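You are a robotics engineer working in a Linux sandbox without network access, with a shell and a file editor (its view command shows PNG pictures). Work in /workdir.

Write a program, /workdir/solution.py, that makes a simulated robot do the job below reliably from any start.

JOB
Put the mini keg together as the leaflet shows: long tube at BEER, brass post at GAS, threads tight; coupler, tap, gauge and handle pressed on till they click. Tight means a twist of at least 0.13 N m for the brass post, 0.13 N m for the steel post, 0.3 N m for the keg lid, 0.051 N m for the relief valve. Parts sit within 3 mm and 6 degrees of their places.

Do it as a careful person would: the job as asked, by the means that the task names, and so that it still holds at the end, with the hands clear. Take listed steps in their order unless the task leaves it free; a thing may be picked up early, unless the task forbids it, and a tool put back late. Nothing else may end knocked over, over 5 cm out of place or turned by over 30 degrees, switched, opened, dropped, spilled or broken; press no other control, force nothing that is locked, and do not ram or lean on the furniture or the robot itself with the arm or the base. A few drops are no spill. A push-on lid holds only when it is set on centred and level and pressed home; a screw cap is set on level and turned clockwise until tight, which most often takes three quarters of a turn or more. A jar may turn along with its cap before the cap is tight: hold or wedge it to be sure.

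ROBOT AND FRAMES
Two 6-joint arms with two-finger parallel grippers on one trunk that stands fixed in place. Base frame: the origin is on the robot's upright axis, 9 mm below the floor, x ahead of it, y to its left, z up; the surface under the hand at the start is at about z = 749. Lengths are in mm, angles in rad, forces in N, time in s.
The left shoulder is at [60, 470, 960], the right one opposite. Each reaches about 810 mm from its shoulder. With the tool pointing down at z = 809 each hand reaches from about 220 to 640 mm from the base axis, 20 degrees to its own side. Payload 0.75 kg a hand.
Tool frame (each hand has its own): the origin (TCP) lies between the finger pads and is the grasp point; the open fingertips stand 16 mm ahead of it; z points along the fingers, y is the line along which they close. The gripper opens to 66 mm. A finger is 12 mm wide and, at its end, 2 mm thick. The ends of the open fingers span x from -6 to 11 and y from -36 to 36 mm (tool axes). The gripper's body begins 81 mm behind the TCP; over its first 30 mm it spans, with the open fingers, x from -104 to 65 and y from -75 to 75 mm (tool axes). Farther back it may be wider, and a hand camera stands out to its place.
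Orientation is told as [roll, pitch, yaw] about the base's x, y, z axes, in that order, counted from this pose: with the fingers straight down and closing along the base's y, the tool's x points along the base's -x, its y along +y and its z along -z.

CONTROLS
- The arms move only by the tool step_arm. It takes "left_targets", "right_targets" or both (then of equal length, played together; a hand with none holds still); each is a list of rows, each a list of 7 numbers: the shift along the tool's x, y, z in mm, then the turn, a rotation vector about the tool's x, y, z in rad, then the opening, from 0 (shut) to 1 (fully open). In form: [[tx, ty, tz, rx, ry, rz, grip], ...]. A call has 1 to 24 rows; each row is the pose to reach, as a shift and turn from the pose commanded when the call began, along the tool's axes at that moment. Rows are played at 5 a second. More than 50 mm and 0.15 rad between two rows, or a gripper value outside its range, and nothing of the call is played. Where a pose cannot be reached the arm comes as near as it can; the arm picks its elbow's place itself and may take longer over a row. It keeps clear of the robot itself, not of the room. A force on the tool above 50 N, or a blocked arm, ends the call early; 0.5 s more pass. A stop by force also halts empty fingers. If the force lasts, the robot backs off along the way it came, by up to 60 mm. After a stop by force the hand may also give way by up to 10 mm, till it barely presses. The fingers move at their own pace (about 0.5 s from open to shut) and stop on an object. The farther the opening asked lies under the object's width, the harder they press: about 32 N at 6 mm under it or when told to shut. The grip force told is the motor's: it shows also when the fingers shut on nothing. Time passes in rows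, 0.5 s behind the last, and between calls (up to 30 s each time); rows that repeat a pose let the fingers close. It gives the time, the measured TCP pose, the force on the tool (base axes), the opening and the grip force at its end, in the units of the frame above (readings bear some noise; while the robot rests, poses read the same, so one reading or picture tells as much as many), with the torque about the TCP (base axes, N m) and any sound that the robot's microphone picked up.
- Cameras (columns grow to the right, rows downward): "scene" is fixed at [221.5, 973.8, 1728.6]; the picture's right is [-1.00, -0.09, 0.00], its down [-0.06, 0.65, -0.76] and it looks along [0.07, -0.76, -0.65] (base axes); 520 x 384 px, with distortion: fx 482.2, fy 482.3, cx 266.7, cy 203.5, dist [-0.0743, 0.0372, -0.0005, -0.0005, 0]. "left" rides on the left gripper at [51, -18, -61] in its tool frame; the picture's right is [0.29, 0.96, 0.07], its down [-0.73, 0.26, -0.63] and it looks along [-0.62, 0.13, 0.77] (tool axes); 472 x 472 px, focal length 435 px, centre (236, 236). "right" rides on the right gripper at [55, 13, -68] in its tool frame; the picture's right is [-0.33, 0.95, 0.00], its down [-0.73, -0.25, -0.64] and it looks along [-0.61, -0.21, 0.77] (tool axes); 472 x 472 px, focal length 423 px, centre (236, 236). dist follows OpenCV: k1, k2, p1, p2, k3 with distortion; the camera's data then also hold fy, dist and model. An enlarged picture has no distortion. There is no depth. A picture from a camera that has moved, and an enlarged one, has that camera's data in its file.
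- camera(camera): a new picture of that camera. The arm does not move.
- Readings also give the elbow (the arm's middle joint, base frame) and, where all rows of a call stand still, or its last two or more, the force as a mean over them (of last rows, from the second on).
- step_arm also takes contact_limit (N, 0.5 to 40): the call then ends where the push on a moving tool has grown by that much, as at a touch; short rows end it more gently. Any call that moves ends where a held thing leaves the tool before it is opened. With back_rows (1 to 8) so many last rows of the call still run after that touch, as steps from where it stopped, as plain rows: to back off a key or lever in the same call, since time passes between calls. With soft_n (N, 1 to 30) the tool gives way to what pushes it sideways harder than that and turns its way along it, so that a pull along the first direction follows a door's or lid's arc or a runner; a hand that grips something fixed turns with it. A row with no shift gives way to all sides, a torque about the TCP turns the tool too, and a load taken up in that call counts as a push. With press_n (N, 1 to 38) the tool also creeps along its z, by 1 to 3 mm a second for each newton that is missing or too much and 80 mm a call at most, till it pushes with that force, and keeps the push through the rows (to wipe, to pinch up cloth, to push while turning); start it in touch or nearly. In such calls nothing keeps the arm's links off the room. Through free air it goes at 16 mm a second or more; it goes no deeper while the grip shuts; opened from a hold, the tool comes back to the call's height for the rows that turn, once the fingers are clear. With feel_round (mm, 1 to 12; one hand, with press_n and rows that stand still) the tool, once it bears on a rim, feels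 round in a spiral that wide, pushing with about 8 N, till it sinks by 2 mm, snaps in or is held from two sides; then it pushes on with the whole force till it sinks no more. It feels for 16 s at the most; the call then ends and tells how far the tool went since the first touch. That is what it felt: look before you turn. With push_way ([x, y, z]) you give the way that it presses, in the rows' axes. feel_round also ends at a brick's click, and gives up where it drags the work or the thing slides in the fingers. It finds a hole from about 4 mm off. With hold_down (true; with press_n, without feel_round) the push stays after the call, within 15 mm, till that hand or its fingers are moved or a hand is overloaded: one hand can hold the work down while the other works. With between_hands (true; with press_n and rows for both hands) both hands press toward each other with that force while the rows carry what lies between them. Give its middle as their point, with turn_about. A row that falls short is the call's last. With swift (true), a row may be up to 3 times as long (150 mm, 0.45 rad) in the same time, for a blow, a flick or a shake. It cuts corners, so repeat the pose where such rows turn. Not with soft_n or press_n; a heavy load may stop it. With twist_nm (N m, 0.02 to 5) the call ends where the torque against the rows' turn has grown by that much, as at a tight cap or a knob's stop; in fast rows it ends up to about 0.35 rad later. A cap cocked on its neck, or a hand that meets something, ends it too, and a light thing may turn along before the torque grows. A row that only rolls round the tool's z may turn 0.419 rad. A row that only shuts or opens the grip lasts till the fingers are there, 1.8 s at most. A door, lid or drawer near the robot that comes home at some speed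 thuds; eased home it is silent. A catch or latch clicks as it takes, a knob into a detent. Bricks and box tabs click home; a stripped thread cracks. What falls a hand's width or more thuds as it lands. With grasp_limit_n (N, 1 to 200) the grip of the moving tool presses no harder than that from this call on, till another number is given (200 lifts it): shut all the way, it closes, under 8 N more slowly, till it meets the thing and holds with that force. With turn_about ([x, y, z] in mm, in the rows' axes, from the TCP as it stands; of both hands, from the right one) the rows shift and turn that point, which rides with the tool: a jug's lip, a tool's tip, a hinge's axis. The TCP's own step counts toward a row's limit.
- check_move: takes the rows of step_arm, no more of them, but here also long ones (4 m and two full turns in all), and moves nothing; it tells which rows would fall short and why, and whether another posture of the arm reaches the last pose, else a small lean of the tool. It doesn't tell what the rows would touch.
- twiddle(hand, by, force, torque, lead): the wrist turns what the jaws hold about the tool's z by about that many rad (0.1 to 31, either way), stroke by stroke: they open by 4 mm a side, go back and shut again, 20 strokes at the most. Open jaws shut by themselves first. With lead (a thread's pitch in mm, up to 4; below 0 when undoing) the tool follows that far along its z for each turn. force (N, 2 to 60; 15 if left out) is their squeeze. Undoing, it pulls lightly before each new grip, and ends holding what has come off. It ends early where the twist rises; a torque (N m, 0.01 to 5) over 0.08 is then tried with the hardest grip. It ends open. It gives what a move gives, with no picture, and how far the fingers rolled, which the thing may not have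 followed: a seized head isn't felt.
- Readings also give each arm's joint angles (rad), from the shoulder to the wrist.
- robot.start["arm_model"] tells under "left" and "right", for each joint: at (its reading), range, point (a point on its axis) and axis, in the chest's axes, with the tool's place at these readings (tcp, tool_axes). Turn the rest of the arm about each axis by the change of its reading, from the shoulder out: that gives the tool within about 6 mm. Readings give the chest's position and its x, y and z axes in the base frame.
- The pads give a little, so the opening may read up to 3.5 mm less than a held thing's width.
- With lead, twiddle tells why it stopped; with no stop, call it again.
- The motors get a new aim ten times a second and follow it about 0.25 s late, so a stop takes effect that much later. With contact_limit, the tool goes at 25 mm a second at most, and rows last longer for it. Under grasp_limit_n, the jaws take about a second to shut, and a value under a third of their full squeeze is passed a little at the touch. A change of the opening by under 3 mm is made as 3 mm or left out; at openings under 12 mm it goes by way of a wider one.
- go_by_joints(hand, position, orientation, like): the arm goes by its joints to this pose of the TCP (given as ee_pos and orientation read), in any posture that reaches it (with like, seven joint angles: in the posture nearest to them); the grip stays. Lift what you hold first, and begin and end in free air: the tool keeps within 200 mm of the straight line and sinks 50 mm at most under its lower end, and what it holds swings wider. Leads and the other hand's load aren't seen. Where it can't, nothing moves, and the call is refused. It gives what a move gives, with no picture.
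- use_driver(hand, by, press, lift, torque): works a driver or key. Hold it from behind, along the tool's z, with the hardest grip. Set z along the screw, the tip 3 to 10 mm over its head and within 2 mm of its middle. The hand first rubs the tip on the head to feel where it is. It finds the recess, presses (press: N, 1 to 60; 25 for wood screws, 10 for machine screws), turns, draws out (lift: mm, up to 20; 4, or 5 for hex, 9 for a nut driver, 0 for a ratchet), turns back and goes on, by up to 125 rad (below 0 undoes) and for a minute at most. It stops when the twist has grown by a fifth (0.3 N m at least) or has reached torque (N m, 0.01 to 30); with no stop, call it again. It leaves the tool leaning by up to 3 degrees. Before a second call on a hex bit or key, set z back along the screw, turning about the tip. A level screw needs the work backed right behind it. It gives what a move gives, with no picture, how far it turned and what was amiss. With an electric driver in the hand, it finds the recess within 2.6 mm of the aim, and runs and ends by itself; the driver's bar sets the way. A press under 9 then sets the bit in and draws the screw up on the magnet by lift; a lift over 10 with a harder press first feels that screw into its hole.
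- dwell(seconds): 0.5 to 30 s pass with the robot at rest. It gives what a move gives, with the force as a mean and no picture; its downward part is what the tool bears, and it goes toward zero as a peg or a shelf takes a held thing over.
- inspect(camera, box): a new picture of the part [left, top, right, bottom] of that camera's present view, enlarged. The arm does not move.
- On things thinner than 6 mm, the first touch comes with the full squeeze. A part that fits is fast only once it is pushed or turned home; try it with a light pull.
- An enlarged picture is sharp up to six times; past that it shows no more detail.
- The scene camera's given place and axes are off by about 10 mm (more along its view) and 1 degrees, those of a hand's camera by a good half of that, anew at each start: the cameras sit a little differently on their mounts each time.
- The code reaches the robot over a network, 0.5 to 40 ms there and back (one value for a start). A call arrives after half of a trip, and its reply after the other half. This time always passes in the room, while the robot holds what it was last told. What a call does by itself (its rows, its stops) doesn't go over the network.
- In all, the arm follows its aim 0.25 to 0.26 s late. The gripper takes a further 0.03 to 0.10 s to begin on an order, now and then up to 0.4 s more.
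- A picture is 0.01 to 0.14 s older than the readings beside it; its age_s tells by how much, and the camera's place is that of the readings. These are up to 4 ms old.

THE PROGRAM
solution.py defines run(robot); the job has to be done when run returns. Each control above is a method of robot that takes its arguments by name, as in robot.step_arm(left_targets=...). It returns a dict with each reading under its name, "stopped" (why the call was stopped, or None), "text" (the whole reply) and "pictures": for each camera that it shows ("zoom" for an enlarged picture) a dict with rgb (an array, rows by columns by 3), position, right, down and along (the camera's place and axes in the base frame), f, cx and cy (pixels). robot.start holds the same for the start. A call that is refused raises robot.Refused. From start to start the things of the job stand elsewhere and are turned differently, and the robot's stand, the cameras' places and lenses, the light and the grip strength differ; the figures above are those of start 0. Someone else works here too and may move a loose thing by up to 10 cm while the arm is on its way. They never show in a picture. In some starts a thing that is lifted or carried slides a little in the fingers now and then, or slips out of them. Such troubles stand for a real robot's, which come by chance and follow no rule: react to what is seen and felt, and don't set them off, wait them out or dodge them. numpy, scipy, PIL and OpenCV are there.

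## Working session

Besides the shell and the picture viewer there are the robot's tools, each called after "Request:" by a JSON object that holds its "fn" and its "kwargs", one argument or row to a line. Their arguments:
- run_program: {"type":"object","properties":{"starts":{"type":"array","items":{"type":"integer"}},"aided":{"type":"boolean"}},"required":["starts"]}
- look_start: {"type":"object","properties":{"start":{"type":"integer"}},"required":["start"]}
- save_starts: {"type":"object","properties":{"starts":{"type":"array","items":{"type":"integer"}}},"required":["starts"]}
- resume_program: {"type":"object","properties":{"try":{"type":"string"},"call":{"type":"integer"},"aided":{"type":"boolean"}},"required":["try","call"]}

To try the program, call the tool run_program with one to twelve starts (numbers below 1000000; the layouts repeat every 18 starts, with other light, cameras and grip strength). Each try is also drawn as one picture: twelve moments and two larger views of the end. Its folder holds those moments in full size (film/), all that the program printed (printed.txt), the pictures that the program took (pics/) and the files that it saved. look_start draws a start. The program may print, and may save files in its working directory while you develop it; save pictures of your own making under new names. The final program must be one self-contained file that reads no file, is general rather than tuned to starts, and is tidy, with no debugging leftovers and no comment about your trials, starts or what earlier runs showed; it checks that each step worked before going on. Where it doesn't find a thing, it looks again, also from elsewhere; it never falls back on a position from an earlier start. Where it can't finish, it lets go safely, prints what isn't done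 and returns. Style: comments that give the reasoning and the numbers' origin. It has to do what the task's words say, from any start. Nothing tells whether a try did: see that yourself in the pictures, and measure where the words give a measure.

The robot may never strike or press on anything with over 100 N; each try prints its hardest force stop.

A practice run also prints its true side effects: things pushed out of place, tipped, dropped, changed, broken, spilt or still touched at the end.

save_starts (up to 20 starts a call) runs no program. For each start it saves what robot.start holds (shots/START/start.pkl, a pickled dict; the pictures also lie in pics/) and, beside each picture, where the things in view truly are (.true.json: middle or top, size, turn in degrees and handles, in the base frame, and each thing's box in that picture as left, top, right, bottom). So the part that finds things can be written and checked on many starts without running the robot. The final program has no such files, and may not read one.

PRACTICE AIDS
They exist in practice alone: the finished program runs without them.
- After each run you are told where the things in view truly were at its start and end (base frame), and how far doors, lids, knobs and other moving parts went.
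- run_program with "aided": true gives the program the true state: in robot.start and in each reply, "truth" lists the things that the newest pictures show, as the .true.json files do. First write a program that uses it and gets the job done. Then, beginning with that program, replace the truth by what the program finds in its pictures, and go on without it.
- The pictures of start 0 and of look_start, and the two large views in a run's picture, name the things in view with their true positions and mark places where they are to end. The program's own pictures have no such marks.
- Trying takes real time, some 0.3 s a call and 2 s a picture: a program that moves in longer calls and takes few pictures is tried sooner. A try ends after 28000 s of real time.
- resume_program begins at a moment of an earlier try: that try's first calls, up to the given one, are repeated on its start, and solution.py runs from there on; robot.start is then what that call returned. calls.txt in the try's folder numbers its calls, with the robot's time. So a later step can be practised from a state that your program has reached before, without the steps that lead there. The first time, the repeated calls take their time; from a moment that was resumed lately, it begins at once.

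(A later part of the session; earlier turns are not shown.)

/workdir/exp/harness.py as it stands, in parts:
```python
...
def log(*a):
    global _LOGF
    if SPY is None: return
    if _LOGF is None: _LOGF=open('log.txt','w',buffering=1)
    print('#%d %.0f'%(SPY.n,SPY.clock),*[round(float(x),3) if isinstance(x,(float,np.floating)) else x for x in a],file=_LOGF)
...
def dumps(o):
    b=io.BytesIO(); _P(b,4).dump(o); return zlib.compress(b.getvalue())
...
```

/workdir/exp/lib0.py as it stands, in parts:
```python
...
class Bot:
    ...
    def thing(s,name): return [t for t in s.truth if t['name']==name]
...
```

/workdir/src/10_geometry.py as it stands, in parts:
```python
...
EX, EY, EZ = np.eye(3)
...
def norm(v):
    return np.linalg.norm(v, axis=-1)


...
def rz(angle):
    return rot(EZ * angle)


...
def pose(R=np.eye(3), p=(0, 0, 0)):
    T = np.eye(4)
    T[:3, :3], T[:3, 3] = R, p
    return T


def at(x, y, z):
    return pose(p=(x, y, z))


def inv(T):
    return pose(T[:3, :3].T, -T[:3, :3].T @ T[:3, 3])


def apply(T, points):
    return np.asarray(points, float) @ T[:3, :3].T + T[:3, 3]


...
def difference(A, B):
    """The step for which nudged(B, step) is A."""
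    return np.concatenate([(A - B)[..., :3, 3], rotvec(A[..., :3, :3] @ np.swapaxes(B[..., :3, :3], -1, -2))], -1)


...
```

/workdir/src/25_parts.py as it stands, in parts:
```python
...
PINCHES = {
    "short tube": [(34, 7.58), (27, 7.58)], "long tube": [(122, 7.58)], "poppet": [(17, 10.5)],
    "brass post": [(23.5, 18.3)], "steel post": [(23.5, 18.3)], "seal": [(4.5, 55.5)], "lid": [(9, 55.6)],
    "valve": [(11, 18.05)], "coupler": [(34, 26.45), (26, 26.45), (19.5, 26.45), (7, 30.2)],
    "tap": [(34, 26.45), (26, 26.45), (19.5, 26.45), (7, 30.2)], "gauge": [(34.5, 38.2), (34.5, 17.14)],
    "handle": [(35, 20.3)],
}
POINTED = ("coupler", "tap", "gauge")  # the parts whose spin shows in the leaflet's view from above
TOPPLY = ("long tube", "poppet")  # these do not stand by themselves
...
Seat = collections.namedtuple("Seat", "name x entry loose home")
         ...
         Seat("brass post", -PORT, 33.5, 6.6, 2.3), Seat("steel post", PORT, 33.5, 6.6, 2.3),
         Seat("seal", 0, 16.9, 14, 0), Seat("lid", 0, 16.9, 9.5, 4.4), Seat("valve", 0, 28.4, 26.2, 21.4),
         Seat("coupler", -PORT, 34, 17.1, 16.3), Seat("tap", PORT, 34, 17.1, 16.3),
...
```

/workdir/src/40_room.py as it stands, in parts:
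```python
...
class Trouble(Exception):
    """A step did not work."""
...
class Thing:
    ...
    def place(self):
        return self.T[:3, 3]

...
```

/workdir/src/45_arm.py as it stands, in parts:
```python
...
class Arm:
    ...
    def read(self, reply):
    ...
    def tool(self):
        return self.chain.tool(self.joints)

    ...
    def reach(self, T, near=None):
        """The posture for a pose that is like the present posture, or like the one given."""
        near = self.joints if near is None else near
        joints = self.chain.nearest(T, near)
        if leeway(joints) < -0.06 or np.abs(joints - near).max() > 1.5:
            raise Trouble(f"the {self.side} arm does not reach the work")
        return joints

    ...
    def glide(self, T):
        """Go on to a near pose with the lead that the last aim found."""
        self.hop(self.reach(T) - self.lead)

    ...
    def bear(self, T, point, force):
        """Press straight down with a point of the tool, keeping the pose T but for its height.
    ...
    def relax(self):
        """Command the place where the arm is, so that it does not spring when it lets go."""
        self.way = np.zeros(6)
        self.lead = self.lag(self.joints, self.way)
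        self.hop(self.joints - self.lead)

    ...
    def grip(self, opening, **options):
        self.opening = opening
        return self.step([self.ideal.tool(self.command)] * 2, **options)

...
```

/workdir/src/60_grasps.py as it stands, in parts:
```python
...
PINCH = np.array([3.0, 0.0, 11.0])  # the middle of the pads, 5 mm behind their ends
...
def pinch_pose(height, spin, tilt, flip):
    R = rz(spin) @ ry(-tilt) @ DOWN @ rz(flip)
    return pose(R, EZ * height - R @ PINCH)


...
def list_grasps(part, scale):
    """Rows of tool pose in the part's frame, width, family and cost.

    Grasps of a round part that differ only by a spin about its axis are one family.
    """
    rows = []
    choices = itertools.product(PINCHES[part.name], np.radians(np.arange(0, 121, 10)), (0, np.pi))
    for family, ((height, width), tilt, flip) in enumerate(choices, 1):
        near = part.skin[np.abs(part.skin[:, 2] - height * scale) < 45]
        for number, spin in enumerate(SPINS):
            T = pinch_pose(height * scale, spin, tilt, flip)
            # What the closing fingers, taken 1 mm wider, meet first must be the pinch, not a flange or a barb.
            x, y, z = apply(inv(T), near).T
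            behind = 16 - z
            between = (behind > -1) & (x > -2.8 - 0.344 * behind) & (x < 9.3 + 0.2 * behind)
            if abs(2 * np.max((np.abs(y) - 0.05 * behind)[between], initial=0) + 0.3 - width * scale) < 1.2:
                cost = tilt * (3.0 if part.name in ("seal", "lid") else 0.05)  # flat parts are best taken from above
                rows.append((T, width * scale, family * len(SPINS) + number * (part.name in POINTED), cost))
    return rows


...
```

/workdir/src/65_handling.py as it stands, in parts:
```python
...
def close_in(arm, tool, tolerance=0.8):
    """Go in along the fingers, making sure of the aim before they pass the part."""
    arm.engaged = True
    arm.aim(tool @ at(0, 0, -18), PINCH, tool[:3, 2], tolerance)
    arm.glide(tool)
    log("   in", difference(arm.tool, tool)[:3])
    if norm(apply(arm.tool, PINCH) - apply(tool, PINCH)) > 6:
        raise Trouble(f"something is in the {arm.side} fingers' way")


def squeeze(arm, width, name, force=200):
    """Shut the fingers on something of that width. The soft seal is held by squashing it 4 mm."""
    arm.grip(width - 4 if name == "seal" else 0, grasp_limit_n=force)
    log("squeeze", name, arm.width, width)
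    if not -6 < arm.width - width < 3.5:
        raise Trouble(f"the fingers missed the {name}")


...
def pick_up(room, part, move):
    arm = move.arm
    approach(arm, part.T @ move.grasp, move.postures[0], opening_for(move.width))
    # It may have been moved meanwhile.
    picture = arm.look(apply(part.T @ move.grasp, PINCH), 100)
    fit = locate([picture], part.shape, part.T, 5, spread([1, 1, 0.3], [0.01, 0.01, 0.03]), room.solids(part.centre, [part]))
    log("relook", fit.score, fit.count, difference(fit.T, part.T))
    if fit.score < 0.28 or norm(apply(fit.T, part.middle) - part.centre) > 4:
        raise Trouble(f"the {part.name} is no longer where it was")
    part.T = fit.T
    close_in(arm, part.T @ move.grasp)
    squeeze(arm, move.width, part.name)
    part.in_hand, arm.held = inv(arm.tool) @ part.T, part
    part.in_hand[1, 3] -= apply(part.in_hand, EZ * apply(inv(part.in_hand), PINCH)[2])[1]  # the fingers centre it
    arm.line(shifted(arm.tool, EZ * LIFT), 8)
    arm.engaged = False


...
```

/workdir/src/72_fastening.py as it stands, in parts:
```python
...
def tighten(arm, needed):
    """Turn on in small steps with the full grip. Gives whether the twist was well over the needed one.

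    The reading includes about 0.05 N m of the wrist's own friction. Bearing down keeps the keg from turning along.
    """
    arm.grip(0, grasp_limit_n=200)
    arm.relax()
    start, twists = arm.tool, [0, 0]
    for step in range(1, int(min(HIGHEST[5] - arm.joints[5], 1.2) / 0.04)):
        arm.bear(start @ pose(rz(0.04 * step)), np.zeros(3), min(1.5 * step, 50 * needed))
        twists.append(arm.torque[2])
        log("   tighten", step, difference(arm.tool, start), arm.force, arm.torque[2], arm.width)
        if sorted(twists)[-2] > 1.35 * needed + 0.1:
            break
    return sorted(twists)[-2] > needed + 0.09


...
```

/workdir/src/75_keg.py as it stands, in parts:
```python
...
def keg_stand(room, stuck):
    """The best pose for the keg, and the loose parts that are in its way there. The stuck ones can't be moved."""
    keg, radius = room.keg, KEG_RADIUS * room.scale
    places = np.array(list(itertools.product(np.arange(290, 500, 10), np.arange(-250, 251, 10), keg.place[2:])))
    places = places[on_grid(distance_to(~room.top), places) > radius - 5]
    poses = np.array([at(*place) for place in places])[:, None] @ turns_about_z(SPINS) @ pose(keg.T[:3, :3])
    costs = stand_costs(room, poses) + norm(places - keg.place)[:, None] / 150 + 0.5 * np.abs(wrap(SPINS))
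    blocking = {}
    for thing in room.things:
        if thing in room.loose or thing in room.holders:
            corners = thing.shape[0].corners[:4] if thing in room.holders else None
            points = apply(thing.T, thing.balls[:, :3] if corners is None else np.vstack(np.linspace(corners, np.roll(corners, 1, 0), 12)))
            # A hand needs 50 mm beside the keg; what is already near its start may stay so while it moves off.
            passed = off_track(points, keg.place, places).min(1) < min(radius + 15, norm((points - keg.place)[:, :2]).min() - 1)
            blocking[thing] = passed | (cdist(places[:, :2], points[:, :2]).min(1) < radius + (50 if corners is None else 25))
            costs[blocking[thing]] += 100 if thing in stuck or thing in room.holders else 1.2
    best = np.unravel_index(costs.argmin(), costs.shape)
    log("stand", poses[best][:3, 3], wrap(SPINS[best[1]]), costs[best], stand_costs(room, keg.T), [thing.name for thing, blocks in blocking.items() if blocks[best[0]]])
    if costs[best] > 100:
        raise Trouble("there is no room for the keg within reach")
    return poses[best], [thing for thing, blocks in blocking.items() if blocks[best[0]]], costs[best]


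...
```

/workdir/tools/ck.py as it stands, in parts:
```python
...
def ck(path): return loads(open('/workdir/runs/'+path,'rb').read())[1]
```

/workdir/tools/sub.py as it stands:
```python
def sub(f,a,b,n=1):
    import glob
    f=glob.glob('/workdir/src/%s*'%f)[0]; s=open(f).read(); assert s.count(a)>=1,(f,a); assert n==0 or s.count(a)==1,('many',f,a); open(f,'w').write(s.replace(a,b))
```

View /tmp/m.png

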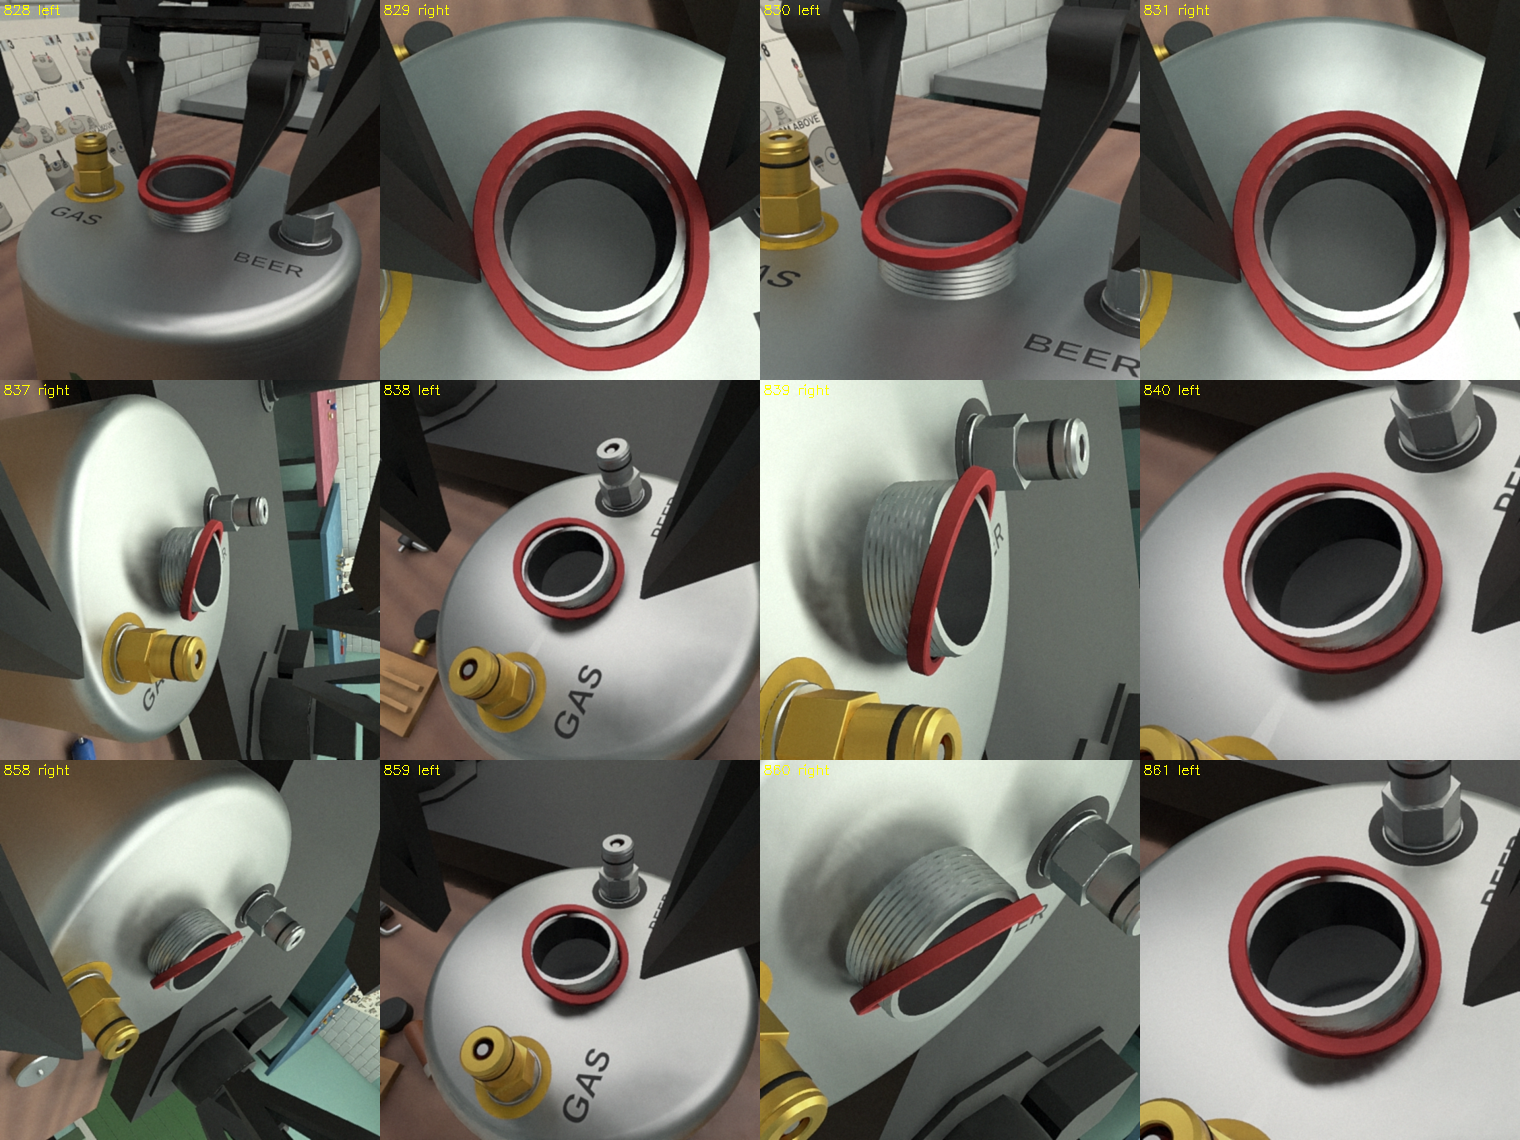

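```bash
cd /workdir && ls -la runs/034_start0/*.pkl runs/033_start7/*.pkl && cat tools/ck.py && sed -n 186,243p runs/035_start7/log.txt | cut -c1-170
```

```text
-rw-r--r-- 1 agent agent  805007 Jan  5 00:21 runs/033_start7/calls.pkl
-rw-r--r-- 1 agent agent    6594 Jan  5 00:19 runs/033_start7/ck_cal.pkl
-rw-r--r-- 1 agent agent 2048885 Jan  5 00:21 runs/033_start7/ck_found.pkl
-rw-r--r-- 1 agent agent 1491691 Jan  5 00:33 runs/034_start0/calls.pkl
-rw-r--r-- 1 agent agent    6489 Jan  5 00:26 runs/034_start0/ck_cal.pkl
-rw-r--r-- 1 agent agent 1960776 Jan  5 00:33 runs/034_start0/ck_found.pkl
exec(open('/workdir/tools/pics.py').read()); exec(open('/workdir/exp/harness.py').read())
def ck(path): return loads(open('/workdir/runs/'+path,'rb').read())[1]
#528 773    lower [ 0.007  0.441 17.13 ] 17.519 [ 1.8 -1.1  2. ]
#529 773    lower [ 0.24   0.3   11.566] 12.13 [ 0.5 -1.2  0.7]
#530 774    lower [0.115 0.457 6.671] 6.566 [ 0.7 -1.7  1.4]
#531 775    lower [-0.034  0.306 -0.296] 0.0 [ 1.2 -0.3  4.1]
#532 776    lower [-0.034  0.306 -0.296] -2.296 [0.4 1.3 4. ]
#533 776    lower [ 0.135 -0.021 -0.419] -4.296 [ 0.3  1.4 11.3]
#537 776   keg 0.864 242.849 [0.336 0.043 0.002]
#537 776   in hand 0.67 242.834 0.892 [ 0.444  0.464  0.346  0.013 -0.012  0.011] [-63.046  -0.207   6.535]
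#537 776   sits [ 0.124  6.535  0.008 -2.863]
#549 791   keg 0.782 478.355 [-0.418  0.377 -0.004]
#549 791   on seat brass post 0.73 354.036 0.813 [ 0.053  6.593  0.006 -2.875]
#555 804    aim [ 0.243 -0.82   0.06 ]
#557 806    aim [-0.013  0.075 -0.864]
#558 806    in [ 0.034 -0.27   2.352]
#559 809 squeeze brass post 19.7 20.517
#560 813 stroke brass post False False 2.894 0.01 [ 0.207 -0.124 -0.047]
#563 816   keg 0.747 226.824 [-0.092 -0.161  0.004]
#563 816 TROUBLE the left arm does not reach the work 
#566 820   keg 0.754 318.297 [ 0.109  0.038 -0.001]
#566 820 stand [290.     50.    895.526] 0.262 0.529 1.4710014407853587 []
#573 829   keg 0.715 567.401 [-0.005  0.366 -0.001]
#573 829   on seat brass post 0.701 354.455 0.86 [ 0.121  5.353  0.005 -2.318]
#579 848    aim [ 0.36  -0.383 -0.354]
#580 849    in [ 0.762 -1.063  3.852]
#581 851 squeeze brass post 19.7 20.517
#582 856 stroke brass post False False 2.895 -0.01 [-0.668 -1.82  -0.548]
#585 858   keg 0.76 222.63 [-0.029  1.728  0.016]
#585 858 TROUBLE the left arm does not reach the work 
#588 862   keg 0.736 316.791 [ 0.11   0.072 -0.   ]
#588 862 stand [290.     50.    895.526] 0.262 0.517 1.381950801220571 []
#595 871   keg 0.751 566.094 [-0.289 -0.294  0.004]
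#595 871   on seat brass post 0.698 350.889 0.839 [ 0.119  4.139  0.005 -1.819]
#601 890    aim [ 0.551 -1.141  0.805]
#603 892    aim [-0.248  0.218  0.093]
#604 893    in [0.351 0.313 0.014]
#605 895 squeeze brass post 19.7 20.517
#606 900 stroke brass post False False 2.897 0.01 [ 0.426 -1.383 -3.575]
#609 902   keg 0.742 224.764 [-0.123  0.715  0.004]
#609 902 TROUBLE the left arm does not reach the work 
#612 906   keg 0.755 318.167 [ 0.114  0.059 -0.   ]
#612 906 stand [290.     50.    895.526] 0.262 0.508 1.3324381118723407 []
#619 914   keg 0.774 564.561 [0.245 0.011 0.001]
#619 914   on seat brass post 0.698 350.234 0.867 [ 0.107  2.927  0.005 -2.274]
#625 934    aim [ 0.888 -0.538  1.05 ]
#627 936    aim [-0.078 -0.45   0.055]
#628 936    in [-0.084 -0.029 -0.332]
#629 939 squeeze brass post 19.7 20.517
#630 940   >> step_arm stopped in row 5 (left hand): the torque grew by the amount asked; the commanded pose is now the measured one {'stopped in row 5 (left hand)': 'the
#633 943    tighten 1 [ 0.1    0.    -0.    -0.    -0.    -0.024] [-0.6  1.8  2.8] 0.14 19.0
#634 944    tighten 2 [ 0.199  0.101 -0.    -0.001 -0.    -0.057] [ 1.3 -1.9  4.5] 0.26 19.0
#635 944    tighten 3 [ 0.3   -0.    -0.097 -0.002  0.001 -0.095] [-1.5  1.2  5.4] 0.39 19.0
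#636 945    tighten 4 [ 0.398  0.1   -0.197 -0.003  0.001 -0.122] [-0.9 -0.6  6.7] 0.47 19.0
#636 945 stroke brass post True True -1.619 0.47 [-1.593 -0.868 -3.033]
#644 955   keg 0.765 485.558 [-0.138  0.009  0.002]
#644 955   on seat brass post 0.674 346.455 0.852 [ 0.03   2.724  0.002 -2.174]
#645 955 TRUTH brass post [([390.0, 47.0, 916.0], -59.0, 0, [899.0, 934.0])]
#645 955 TRUTH keg [([319.0, 40.0, 825.0], -174.0, 0, [735.0, 914.0])]
#646 956 CHECKPOINT p4 646
```

```bash
cd /workdir && python3 - <<'E'
import pickle,numpy as np
np.set_printoptions(precision=3,suppress=True,linewidth=200)
calls,looks=pickle.load(open('runs/035_start7/calls.pkl','rb'))
for n,name,k,r in calls:
    if 554<=n<=561 or 577<=n<=583 or 602<=n<=607:
        print(n,name,r.get('clock'),r.get('left_ee_pos'),np.round(k.get('position',[0]),1),r.get('left_contact_force'),r.get('left_joint angles'))
E
grep -h "    in \[" runs/035_start7/log.txt | awk '{print $1,$(NF-1),$NF}' | tr '\n' ';'
```

```text
554 go_by_joints 803.3 [387.7, 38.6, 958.9] [387.4  38.1 962.5] [1.4, -1.7, 1.3] [0.929, 0.707, 0.0, 0.833, -0.019, 1.593, 2.848]
555 go_by_joints 804.1 [388.9, 40.8, 954.2] [389.6  41.5 980.1] [5.9, -8.5, 1.0] [0.92, 0.703, 0.0, 0.853, -0.007, 1.578, 2.845]
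556 go_by_joints 804.9 [386.4, 40.9, 954.8] [387.1  38.8 962.4] [-2.9, 4.0, -0.1] [0.929, 0.703, 0.0, 0.855, -0.019, 1.585, 2.85]
557 go_by_joints 805.7 [388.6, 41.6, 953.3] [389.4  42.3 980.1] [4.7, -6.1, 0.4] [0.922, 0.702, 0.0, 0.859, -0.014, 1.576, 2.855]
558 go_by_joints 806.5 [388.7, 41.3, 938.5] [389.9  41.6 962.1] [6.1, -7.3, 1.8] [0.922, 0.702, 0.0, 0.911, -0.012, 1.522, 2.855]
559 step_arm 808.6 [388.5, 41.6, 936.4] [0] [5.6, -7.8, 1.4] [0.922, 0.698, 0.0, 0.925, -0.012, 1.51, 2.859]
560 step_arm 813.4 [388.4, 41.7, 936.1] [0] [3.9, -4.5, -0.5] [0.92, 0.698, 0.0, 0.927, -0.01, 1.51, -2.896]
561 step_arm 814.5 [388.4, 41.8, 936.1] [0] [5.5, -8.0, 0.8] [0.92, 0.698, 0.0, 0.927, -0.01, 1.51, -2.896]
577 step_arm 846.5 [389.4, 41.8, 963.9] [0] [0.3, -0.2, 2.6] [0.92, 0.707, 0.0, 0.817, -0.01, 1.614, 2.85]
578 go_by_joints 847.3 [388.1, 38.9, 956.6] [387.6  38.2 961.1] [2.5, -1.6, 1.6] [0.927, 0.709, 0.0, 0.836, -0.017, 1.588, 2.845]
579 go_by_joints 848.1 [389.2, 41.4, 952.4] [389.9  41.7 978.7] [6.8, -9.6, 1.8] [0.918, 0.703, 0.0, 0.86, -0.007, 1.573, 2.847]
580 go_by_joints 848.9 [389.6, 40.7, 938.6] [390.4  41.  960.8] [5.7, -8.2, 0.7] [0.918, 0.703, 0.0, 0.908, -0.007, 1.52, 2.848]
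581 step_arm 851.0 [389.0, 40.6, 934.8] [0] [1.4, -4.9, 0.5] [0.92, 0.702, 0.0, 0.925, -0.007, 1.504, 2.852]
582 step_arm 855.8 [389.4, 43.6, 934.2] [0] [1.7, -3.0, -0.5] [0.916, 0.7, 0.0, 0.93, -0.01, 1.51, -2.896]
583 step_arm 856.9 [389.8, 43.2, 936.2] [0] [-1.6, 3.3, -3.0] [0.916, 0.7, 0.0, 0.923, -0.01, 1.515, -2.901]
602 go_by_joints 891.0 [384.3, 42.9, 957.8] [383.4  40.2 988.9] [-0.8, 0.1, -2.6] [0.922, 0.688, 0.0, 0.873, 0.002, 1.583, 2.843]
603 go_by_joints 891.8 [388.5, 44.7, 951.5] [390.4  45.9 953.9] [-0.2, -1.4, 1.6] [0.916, 0.689, 0.0, 0.887, -0.007, 1.562, 2.848]
604 go_by_joints 892.6 [389.1, 44.8, 933.4] [390.5  45.9 935.9] [0.8, -1.6, 2.7] [0.915, 0.696, 0.0, 0.937, -0.009, 1.506, 2.848]
605 step_arm 894.7 [388.8, 45.3, 931.3] [0] [-3.0, 2.8, 1.5] [0.916, 0.696, 0.0, 0.944, -0.007, 1.501, 2.848]
606 step_arm 899.5 [388.3, 45.7, 929.8] [0] [-2.2, 1.5, 0.1] [0.916, 0.698, 0.0, 0.948, -0.01, 1.503, -2.897]
607 step_arm 900.6 [388.7, 45.3, 927.9] [0] [1.3, -3.2, 2.3] [0.916, 0.698, 0.0, 0.953, -0.009, 1.494, -2.897]
#201 0.21 ];#271 -0.478 -0.961];#329 0.203 0.183];#377 0.627 -0.341];#505 0.717 -0.593];#558 -0.27 2.352];#580 -1.063 3.852];#604 0.313 0.014];#628 -0.029 -0.332];#658 0.01 -0.145];#704 -0.398 -0.146];#728 0.03 -0.149];#754 0.107 -0.183];#778 -0.009 -0.413];#804 0.126 0.582];#871 -0.085 0.784];#927 0.107 -0.349];
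```

```bash
cd /workdir && python3 - <<'E'
import pickle,numpy as np
np.set_printoptions(precision=1,suppress=True,linewidth=200)
calls,looks=pickle.load(open('runs/035_start7/calls.pkl','rb'))
C={n:(name,k,r) for n,name,k,r in calls}
for n in (201,271,329,377,505,558,580,604,628,658,704,728,754,778,804,871,927):
    s=C[n][1]['hand']; P=lambda i:np.array(C[i][2][s+'_ee_pos']); J=lambda i:np.delete(C[i][2][s+'_joint angles'],2)*1000
    print(n,s,'cmd step',np.array(C[n][1]['position'])-C[n-1][1]['position'],'went',P(n)-P(n-1),'then',P(n+1)-P(n),'dj',J(n)-J(n-1),J(n+1)-J(n),round(C[n][2]['clock']-C[n-1][2]['clock'],1),round(C[n+1][2]['clock']-C[n][2]['clock'],1))
E
```

```text
201 left cmd step [-10.   -9.6 -11.4] went [-10.2  -9.2 -11.2] then [-0.7 -1.  -0.7] dj [ 26.  16.  34.  28. -47. -19.] [ 2.  0.  1.  1. -4. -2.] 0.8 1.2
271 left cmd step [12.7 12.6 -3.2] went [12.2 12.3 -4.2] then [ 1.4 -0.1  0.5] dj [-44.  15. -12. -36. -25.   6.] [ 0.  2. -5.  0. -2. -2.] 0.8 1.1
329 left cmd step [  1.8  -2.8 -17.8] went [  1.   -3.2 -18. ] then [ 0.3 -0.9 -0.1] dj [  4.  40. -13.   0. -24.   0.] [ 1.  0.  0.  0. -4.  0.] 0.8 1.2
377 left cmd step [  0.1   0.1 -18. ] went [  0.3   0.8 -18.5] then [ 0.1  0.  -0.4] dj [  0.  29.   9.  -4. -39.   3.] [ 0.  2.  2.  0. -2.  2.] 0.8 1.2
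505 left cmd step [ -5.9 -10.  -13.8] went [ -7.9  -9.3 -14.8] then [ 0.5 -0.5 -0.7] dj [ 26.  33.   2.  21. -33.  -7.] [ 2.  0.  0.  1. -3.  0.] 0.8 1.1
558 left cmd step [  0.5  -0.7 -18. ] went [  0.1  -0.3 -14.8] then [-0.2  0.3 -2.1] dj [  0.   0.  52.   2. -54.   0.] [  0.  -4.  14.   0. -12.   4.] 0.8 2.1
580 left cmd step [  0.6  -0.7 -18. ] went [  0.4  -0.7 -13.8] then [-0.6 -0.1 -3.8] dj [  0.   0.  48.   0. -53.   1.] [  2.  -1.  17.   0. -16.   4.] 0.8 2.1
604 left cmd step [  0.1  -0.1 -18. ] went [  0.6   0.1 -18.1] then [-0.3  0.5 -2.1] dj [ -1.   7.  50.  -2. -56.   0.] [ 1.  0.  7.  2. -5.  0.] 0.8 2.1
628 left cmd step [  0.  -0. -18.] went [  0.    0.4 -18.4] then [-0.2  0.5 -2.3] dj [  0.   2.  55.   0. -59.   1.] [ 0.  0.  9.  0. -7.  6.] 0.8 2.2
658 left cmd step [ -1.6   5.8 -17. ] went [ -2.2   5.8 -17.5] then [ 0.   0.3 -0.9] dj [ -7.  21.  28.  -5. -50.   5.] [ 0.  2.  2. -2. -4.  0.] 0.7 1.2
704 left cmd step [  0.  -0. -18.] went [  0.4  -0.5 -18.1] then [-0.5  0.6 -2.7] dj [ -1.  14.  38.   0. -53.   0.] [ 0.  3.  4.  1. -3.  2.] 0.8 5.8
728 left cmd step [  0.  -0. -18.] went [  0.6  -0.1 -18.7] then [-0.2  1.  -2.7] dj [  0.  16.  39.   0. -55.   1.] [-1.  0.  9.  0. -5.  2.] 0.8 2.0
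754 left cmd step [ -0.  -0. -18.] went [  0.6   0.5 -18.6] then [-0.6  0.4 -2.5] dj [ -2.  14.  38.  -2. -53.   0.] [ 0.  1.  7.  2. -7.  3.] 0.8 2.4
778 left cmd step [ -0.  -0. -18.] went [  0.7   0.5 -18.3] then [-0.6  0.5 -1.8] dj [ -3.  14.  38.   0. -51.   2.] [ 1.  1.  4. -1. -3.  3.] 0.9 2.1
804 right cmd step [ -0.6   3.1 -17.8] went [ -1.    2.8 -17.3] then [ 0.7  1.5 -0.1] dj [  5.  35.  -2.   3. -31.   0.] [  0.   0.  -1.   9.  -6. -12.] 0.8 1.0
871 left cmd step [ -0.1  -6.9 -16.7] went [ -0.2  -6.7 -17.1] then [-0.1 -0.5 -1.2] dj [  8.  39.   3.   6. -40.  -2.] [ 0.  0.  4.  5. -9. -8.] 0.8 1.0
927 left cmd step [ -3.8  -4.3 -17.1] went [ -3.5  -4.4 -17.3] then [-0.1 -0.2 -0.5] dj [ 12.  23.  24.   6. -45.  -4.] [-1.  0.  0.  1. -2. -3.] 0.8 0.9
```

```bash
cd /workdir && python3 - <<'E'
import pickle,numpy as np,glob
from scipy.spatial.transform import Rotation as Ro
np.set_printoptions(precision=3,suppress=True,linewidth=200)
for f in sorted(glob.glob('runs/03[34]_start*/calls.pkl')):
    calls,looks=pickle.load(open(f,'rb')); out=[]
    for s in('left','right'):
        t=[(Ro.from_euler('xyz',r[s+'_orientation']).as_matrix()[:,2])@r[s+'_torque'] for n,name,k,r in calls if name=='step_arm' and s+'_targets' in k]
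        out+=list(np.percentile(t,[0,10,50,90,100]))
    print(f[5:15],np.array(out))
E
```

```text
033_start3 [-0.079 -0.043 -0.003  0.037  0.058 -0.069 -0.034 -0.006  0.034  0.07 ]
033_start7 [-0.087 -0.033  0.003  0.033  0.06  -0.059 -0.036 -0.002  0.037  0.067]
034_start0 [-0.083 -0.032 -0.003  0.038  0.06  -0.07  -0.034  0.005  0.048  0.074]
034_start1 [-0.061 -0.039 -0.006  0.025  0.043 -0.058 -0.028 -0.     0.034  0.057]
034_start2 [-0.076 -0.032  0.002  0.031  0.076 -0.04  -0.031 -0.002  0.04   0.068]
034_start4 [-0.091 -0.032 -0.     0.032  0.048 -0.076 -0.044 -0.004  0.027  0.064]
034_start5 [-0.071 -0.033 -0.003  0.028  0.058 -0.072 -0.034  0.004  0.038  0.069]
034_start6 [-0.058 -0.042 -0.008  0.017  0.034 -0.055 -0.033 -0.002  0.024  0.036]
034_start8 [-0.046 -0.027 -0.     0.03   0.059 -0.061 -0.036 -0.001  0.03   0.062]
034_start9 [-0.061 -0.04  -0.002  0.035  0.048 -0.057 -0.038 -0.001  0.04   0.068]
```

```bash
cd /workdir && python3 - <<'E'
exec(open('tools/sub.py').read())
sub('45',"np.abs(joints - near).max() > 1.5","np.abs(joints - near)[:5].max() > 1.5")
sub('72',"""1.2) / 0.04)):
        arm.bear(start @ pose(rz(0.04 * step)), np.zeros(3), min(1.5 * step, 50 * needed))""","""1.0) / 0.025)):
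        arm.bear(start @ pose(rz(0.025 * step)), np.zeros(3), min(1.5 * step, 50 * needed))""")
sub('72',"sorted(twists)[-2] > 1.35 * needed + 0.1","sorted(twists)[-2] > 1.2 * needed + 0.08")
sub('72',"sorted(twists)[-2] > needed + 0.09","sorted(twists)[-2] > needed + 0.08")
# seal by its wall
sub('25','"seal": [(4.5, 55.5)]','"seal": [(5.5, 4.03)]')
sub('25','POINTED = (','SEAL_WALL = 25.73  # the soft seal stays round only if it is pinched by its wall, this far from its axis\nPOINTED = (')
sub('25','Seat("seal", 0, 16.9, 14, 0)','Seat("seal", 0, 19, 17.5, 0)')
sub('60','''    choices = itertools.product(PINCHES[part.name], np.radians(np.arange(0, 121, 10)), (0, np.pi))
    for family, ((height, width), tilt, flip) in enumerate(choices, 1):''','''    asides = (SEAL_WALL, -SEAL_WALL) if part.name == "seal" else (0,)
    choices = itertools.product(PINCHES[part.name], np.radians(np.arange(0, 121, 10)), (0, np.pi), asides)
    for family, ((height, width), tilt, flip, aside) in enumerate(choices, 1):''')
sub('60',"T = pinch_pose(height * scale, spin, tilt, flip)\n","T = pinch_pose(height * scale, spin, tilt, flip) @ at(0, aside * scale, 0)\n")
sub('60',"& (x < 9.3 + 0.2 * behind)","& (x < 9.3 + 0.2 * behind) & (y * np.sign(aside) > -20)")
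sub('65','''    arm.glide(tool)
    log("   in", difference(arm.tool, tool)[:3])
    if norm(apply(arm.tool, PINCH) - apply(tool, PINCH)) > 6:
        raise Trouble(f"something is in the {arm.side} fingers' way")
''','''    for _ in range(3):  # a stretched arm takes a while to settle
        arm.glide(tool)
        miss = apply(arm.tool, PINCH) - apply(tool, PINCH)
        log("   in", miss)
        if miss @ tool[:3, 2] > -0.8:
            break
    if norm(miss) > 6:
        raise Trouble(f"something is in the {arm.side} fingers' way")
    arm.relax()
    log("   relaxed", apply(arm.tool, PINCH) - apply(tool, PINCH))
''')
sub('65','''    """Shut the fingers on something of that width. The soft seal is held by squashing it 4 mm."""
    arm.grip(width - 4 if name == "seal" else 0, grasp_limit_n=force)
    log("squeeze", name, arm.width, width)
    if not -6 < arm.width - width < 3.5:''','''    """Shut the fingers on something of that width."""
    before = arm.tool
    arm.grip(0, grasp_limit_n=force)
    log("squeeze", name, arm.width, width, difference(arm.tool, before)[:3])
    if not -5 < arm.width - width < 3.5:''')
sub('65',"    squeeze(arm, move.width, part.name)\n","    squeeze(arm, move.width, part.name, 10 if part.name == \"seal\" else 200)\n")
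sub('65',"apply(part.in_hand, EZ * apply(inv(part.in_hand), PINCH)[2])[1]","apply(part.in_hand @ move.grasp, PINCH)[1]")
sub('45','so that it does not spring when it lets go','so that it neither creeps on nor springs when it lets go')
sub('75',"if thing in room.loose or thing in room.holders:","if thing in room.loose + room.holders and thing.place[2] < keg.place[2] - 60:")
E
cat src/57_survey.py | sed -n 1,140p; python3 - <<'E'
exec(open('/workdir/tools/ck.py').read())
r=ck('034_start0/ck_found.pkl')
for k,v in r.__dict__.items():
    try: print(k,len(dumps(v)))
    except Exception as e: print(k,e)
print({k:len(dumps(v)) for k,v in r.parts[7].__dict__.items()})
E
```

```text
# ---------------------------------------------------------------------------
# The survey: a map of the table from a dozen views, on which all that is not
# bare wood stands out.
# ---------------------------------------------------------------------------
CELL = 4.0
GRID = np.stack(np.meshgrid(np.arange(150, 900, CELL), np.arange(-800, 800, CELL), 0.0, indexing="ij"), -1)[:, :, 0]


def on_grid(image, points):
    index = np.clip(np.round((points[..., :2] - GRID[0, 0, :2]) / CELL), 0, np.array(GRID.shape[:2]) - 1).astype(int)
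    return image[index[..., 0], index[..., 1]]


def distance_to(mask):
    return CELL * ndimage.distance_transform_edt(~mask)


def bare_wood(picture, wood):
    """The pixels that show the table: the largest smooth patch of its hue, and patches of just that colour."""
    logs = picture.logs
    slope = np.sqrt((picture.slopes[0] ** 2 + picture.slopes[1] ** 2).sum(2))
    smooth = (slope < 2.2 + 2 * np.median(slope)) & (norm(hue(logs) - wood) < 0.03 + 0.5 * norm(wood)) & (picture.free > 0)
    labels, count = ndimage.label(ndimage.binary_opening(smooth, iterations=2))
    areas = np.bincount(labels.ravel())
    patches = sorted((k for k in range(1, count + 1) if areas[k] > 600), key=lambda k: -areas[k])
    colours = [np.median(logs[labels == k], 0) for k in patches]
    return np.isin(labels, [k for k, colour in zip(patches, colours) if np.abs(colour - colours[0]).max() < 0.12 or areas[k] > 3e4])


class Backdrop:
    """What ends the bare table on the far side, the leaflet or the wall, as an obstacle 300 mm high.

    The leaflet leans back by 30 degrees; 24 are granted, counted from the nearest foot within 60 mm.
    """

    extent = np.inf

    def __init__(self, behind):
        x = GRID[..., :1]
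        foot = ndimage.minimum_filter1d(np.where(behind, x[..., 0], x.max()).min(0), int(120 / CELL))
        z = np.arange(0, 400, 2 * CELL)
        solid = behind[..., None] & (x > foot[:, None] + 0.45 * z) & (z < 300)
        self.field = ndimage.distance_transform_edt(~solid[::2, ::2]).astype(np.float32) * 2 * CELL - CELL

    def distance(self, points):
        index = np.clip(np.round((points - GRID[0, 0]) / (2 * CELL)), 0, np.array(self.field.shape) - 1).astype(int)
        return self.field[index[..., 0], index[..., 1], index[..., 2]]


class TableMap:
    def __init__(self, room, pictures):
        self.room, self.pictures = room, pictures
        middle = GRID[(np.abs(GRID[..., 0] - 400) < 150) & (np.abs(GRID[..., 1]) < 450)]  # table, however the robot stands
        hues = {}
        for picture in pictures:
            picture.cover(apply(room.keg.T, room.keg.shape[0].surface(8.0)[0]))  # its wall mirrors the wood
            pixels = picture.project(middle + EZ * room.table)
            hues.setdefault(picture.f, []).append(hue(sample(picture.logs, pixels[picture.shows(pixels)])))
        self.woods = [bare_wood(picture, np.median(np.vstack(hues[picture.f]), 0)) for picture in pictures]
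        bare = (self.level(4)[0] > 0) & (GRID[..., 0] > STAND)
        self.by_keg = norm((GRID - room.keg.place)[..., :2]) < KEG_RADIUS * room.scale + 10
        covered = ~bare & ~self.by_keg
        side = int(110 / CELL)  # nothing of the job but the keg is that broad
        broad = ndimage.maximum_filter(ndimage.minimum_filter(covered, side, mode="nearest"), side, mode="nearest")
        broad = ndimage.binary_dilation(broad, iterations=8, mask=covered)
        self.behind = np.maximum.accumulate(broad & (GRID[..., 0] > 450), axis=0)
        labels, top = ndimage.label(ndimage.binary_opening(bare, iterations=3))[0], np.zeros(bare.shape, np.uint8)
        if not labels.any():
            raise Trouble("the table is not seen")
        largest = labels == 1 + np.bincount(labels.ravel())[1:].argmax()
        cv2.fillConvexPoly(top, cv2.convexHull(np.argwhere(largest)[:, ::-1].astype(np.int32)), 1)
        self.top = (top > 0) & ~self.behind

    def level(self, height, backing=None):
        """At that height: how many views see through to bare wood, and how many there are against the backing."""
        bare, looks = 0, 0
        for picture, wood in zip(self.pictures, self.woods):
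            pixels = picture.project(GRID + EZ * (self.room.table + height))
            shown = picture.shows(pixels)
            if backing is not None:
                shown &= on_grid(backing, picture.on_level(pixels, self.room.table))
            bare, looks = bare + (shown & sample(wood, pixels)), looks + shown
        return bare, looks

    def lacks(self, part):
        """Whether most views see bare wood where the part should be. Of a tube, only the flange stands out."""
        point = apply(part.T, EZ * part.length) if "tube" in part.name else part.centre
        bare, looks = (on_grid(counts, point) for counts in self.level(point[2] - self.room.table))
        return bare > 0.6 * looks and part.name != "seal"

    def find_holder(self, holder):
        """Fit the rack or the board where the map has a patch of its size. Gives whether it is there."""
        room, found = self.room, []
        half = holder.shape[0].corners[0, :2]
        window = np.moveaxis(np.mgrid[-36:37, -36:37], 0, -1) * CELL
        bare, looks = self.level(holder.shape[0].corners[0, 2])
        covered = np.float32(ramp(bare / np.maximum(looks, 1), 0.8, 0.2) * (self.top & ~self.by_keg))
        for yaw in np.arange(0, np.pi, 0.06):
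            outside = (np.abs(window @ rz(yaw)[:2, :2]) - half).max(-1)
            inner, outer = outside < 0, (outside > 6) & (outside < 16)
            match = cv2.filter2D(covered, -1, inner / inner.sum() - 0.5 * outer / outer.sum())
            peaks = (match == ndimage.maximum_filter(match, 31)) & (match > 0.5)
            found += [(value, yaw, point + EZ * room.table) for value, point in zip(match[peaks], GRID[peaks])]
        fits = [Fit(holder.T)]
        while found and len(fits) < 8:
            _, yaw, point = max(found, key=lambda peak: peak[0])
            found = [peak for peak in found if norm(peak[2] - point) > 40]
            near = sorted(self.pictures, key=lambda picture: norm(picture.project(point) - picture.centre))[:4]
            fit = locate(near, holder.shape[:1], pose(rz(yaw), point), 15, spread([10, 10, 0.3], [0.002, 0.002, 0.1]))
            fits += [fit_outline(near, holder.shape, fit.T @ pose(rz(turn)), spread([2, 2, 0.3], [0.002, 0.002, 0.02]), (), (2, 1.3, 1))
                     for turn in (0, np.pi)]
        best = max(fits, key=lambda fit: fit.score)
        log("holder", holder.name, np.array([fit.score for fit in fits]), best.T[:3, 3], heading(best.T[:3, 0]))
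        holder.T = best.T
        return best.score > 0.5

    def spots(self):
        """Points on the table near all that the known things don't account for, the likeliest parts first."""
        room, inside = self.room, distance_to(~self.top)
        for picture, holder in itertools.product(self.pictures, room.holders):
            picture.cover(apply(holder.T, holder.shape[0].corners))
        weight = np.zeros(inside.shape)
        # The heights of a lying tube, of the other lying parts and of the flange of a standing short tube.
        for height, views in ((4, 1), (14, 1), (44, 2)):
            bare, looks = self.level(height * room.scale, inside > 8)
            weight += (bare == 0) * np.clip(looks - views + 1, 0, 2) + 0.3 * (bare == 1) * (looks > 2)  # one view may err
        weight *= np.clip((inside - 10) / 40, 0, 1) * ~self.by_keg
        for thing in room.things:
            if isinstance(thing, Part) and thing not in room.fitted:
                weight[cdist(GRID[..., :2].reshape(-1, 2), apply(thing.T, thing.balls[::4, :3])[:, :2]).min(1).reshape(weight.shape) < 16] = 0
        spots = []
        while len(spots) < 40:
            near = ndimage.gaussian_filter(weight, 12 / CELL)
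            if near.max() < 0.04:
                break
            spots.append(GRID[np.unravel_index(near.argmax(), near.shape)] + EZ * room.table)
            weight[norm((GRID - spots[-1])[..., :2]) < 42] = 0
        return spots
table 110
scale 110
things 1953444
keg 1256
unknown 519
arms 1959970
holders 1124
parts 1050640
fitted 13
top 1050
backdrop 899851
at_work 12
chance 371
stage 13
{'name': 21, 'shape': 547, 'T': 243, 'in_hand': 12, 'extent': 110, 'seat': 55, 'clicked': 12, 'done': 12, 'skin': 85003, 'normals': 36967, 'colours': 390, 'length': 109, 'middle': 145, 'shunned': 13, 'perched': 12, 'balls': 463, 'rests': 162}
```

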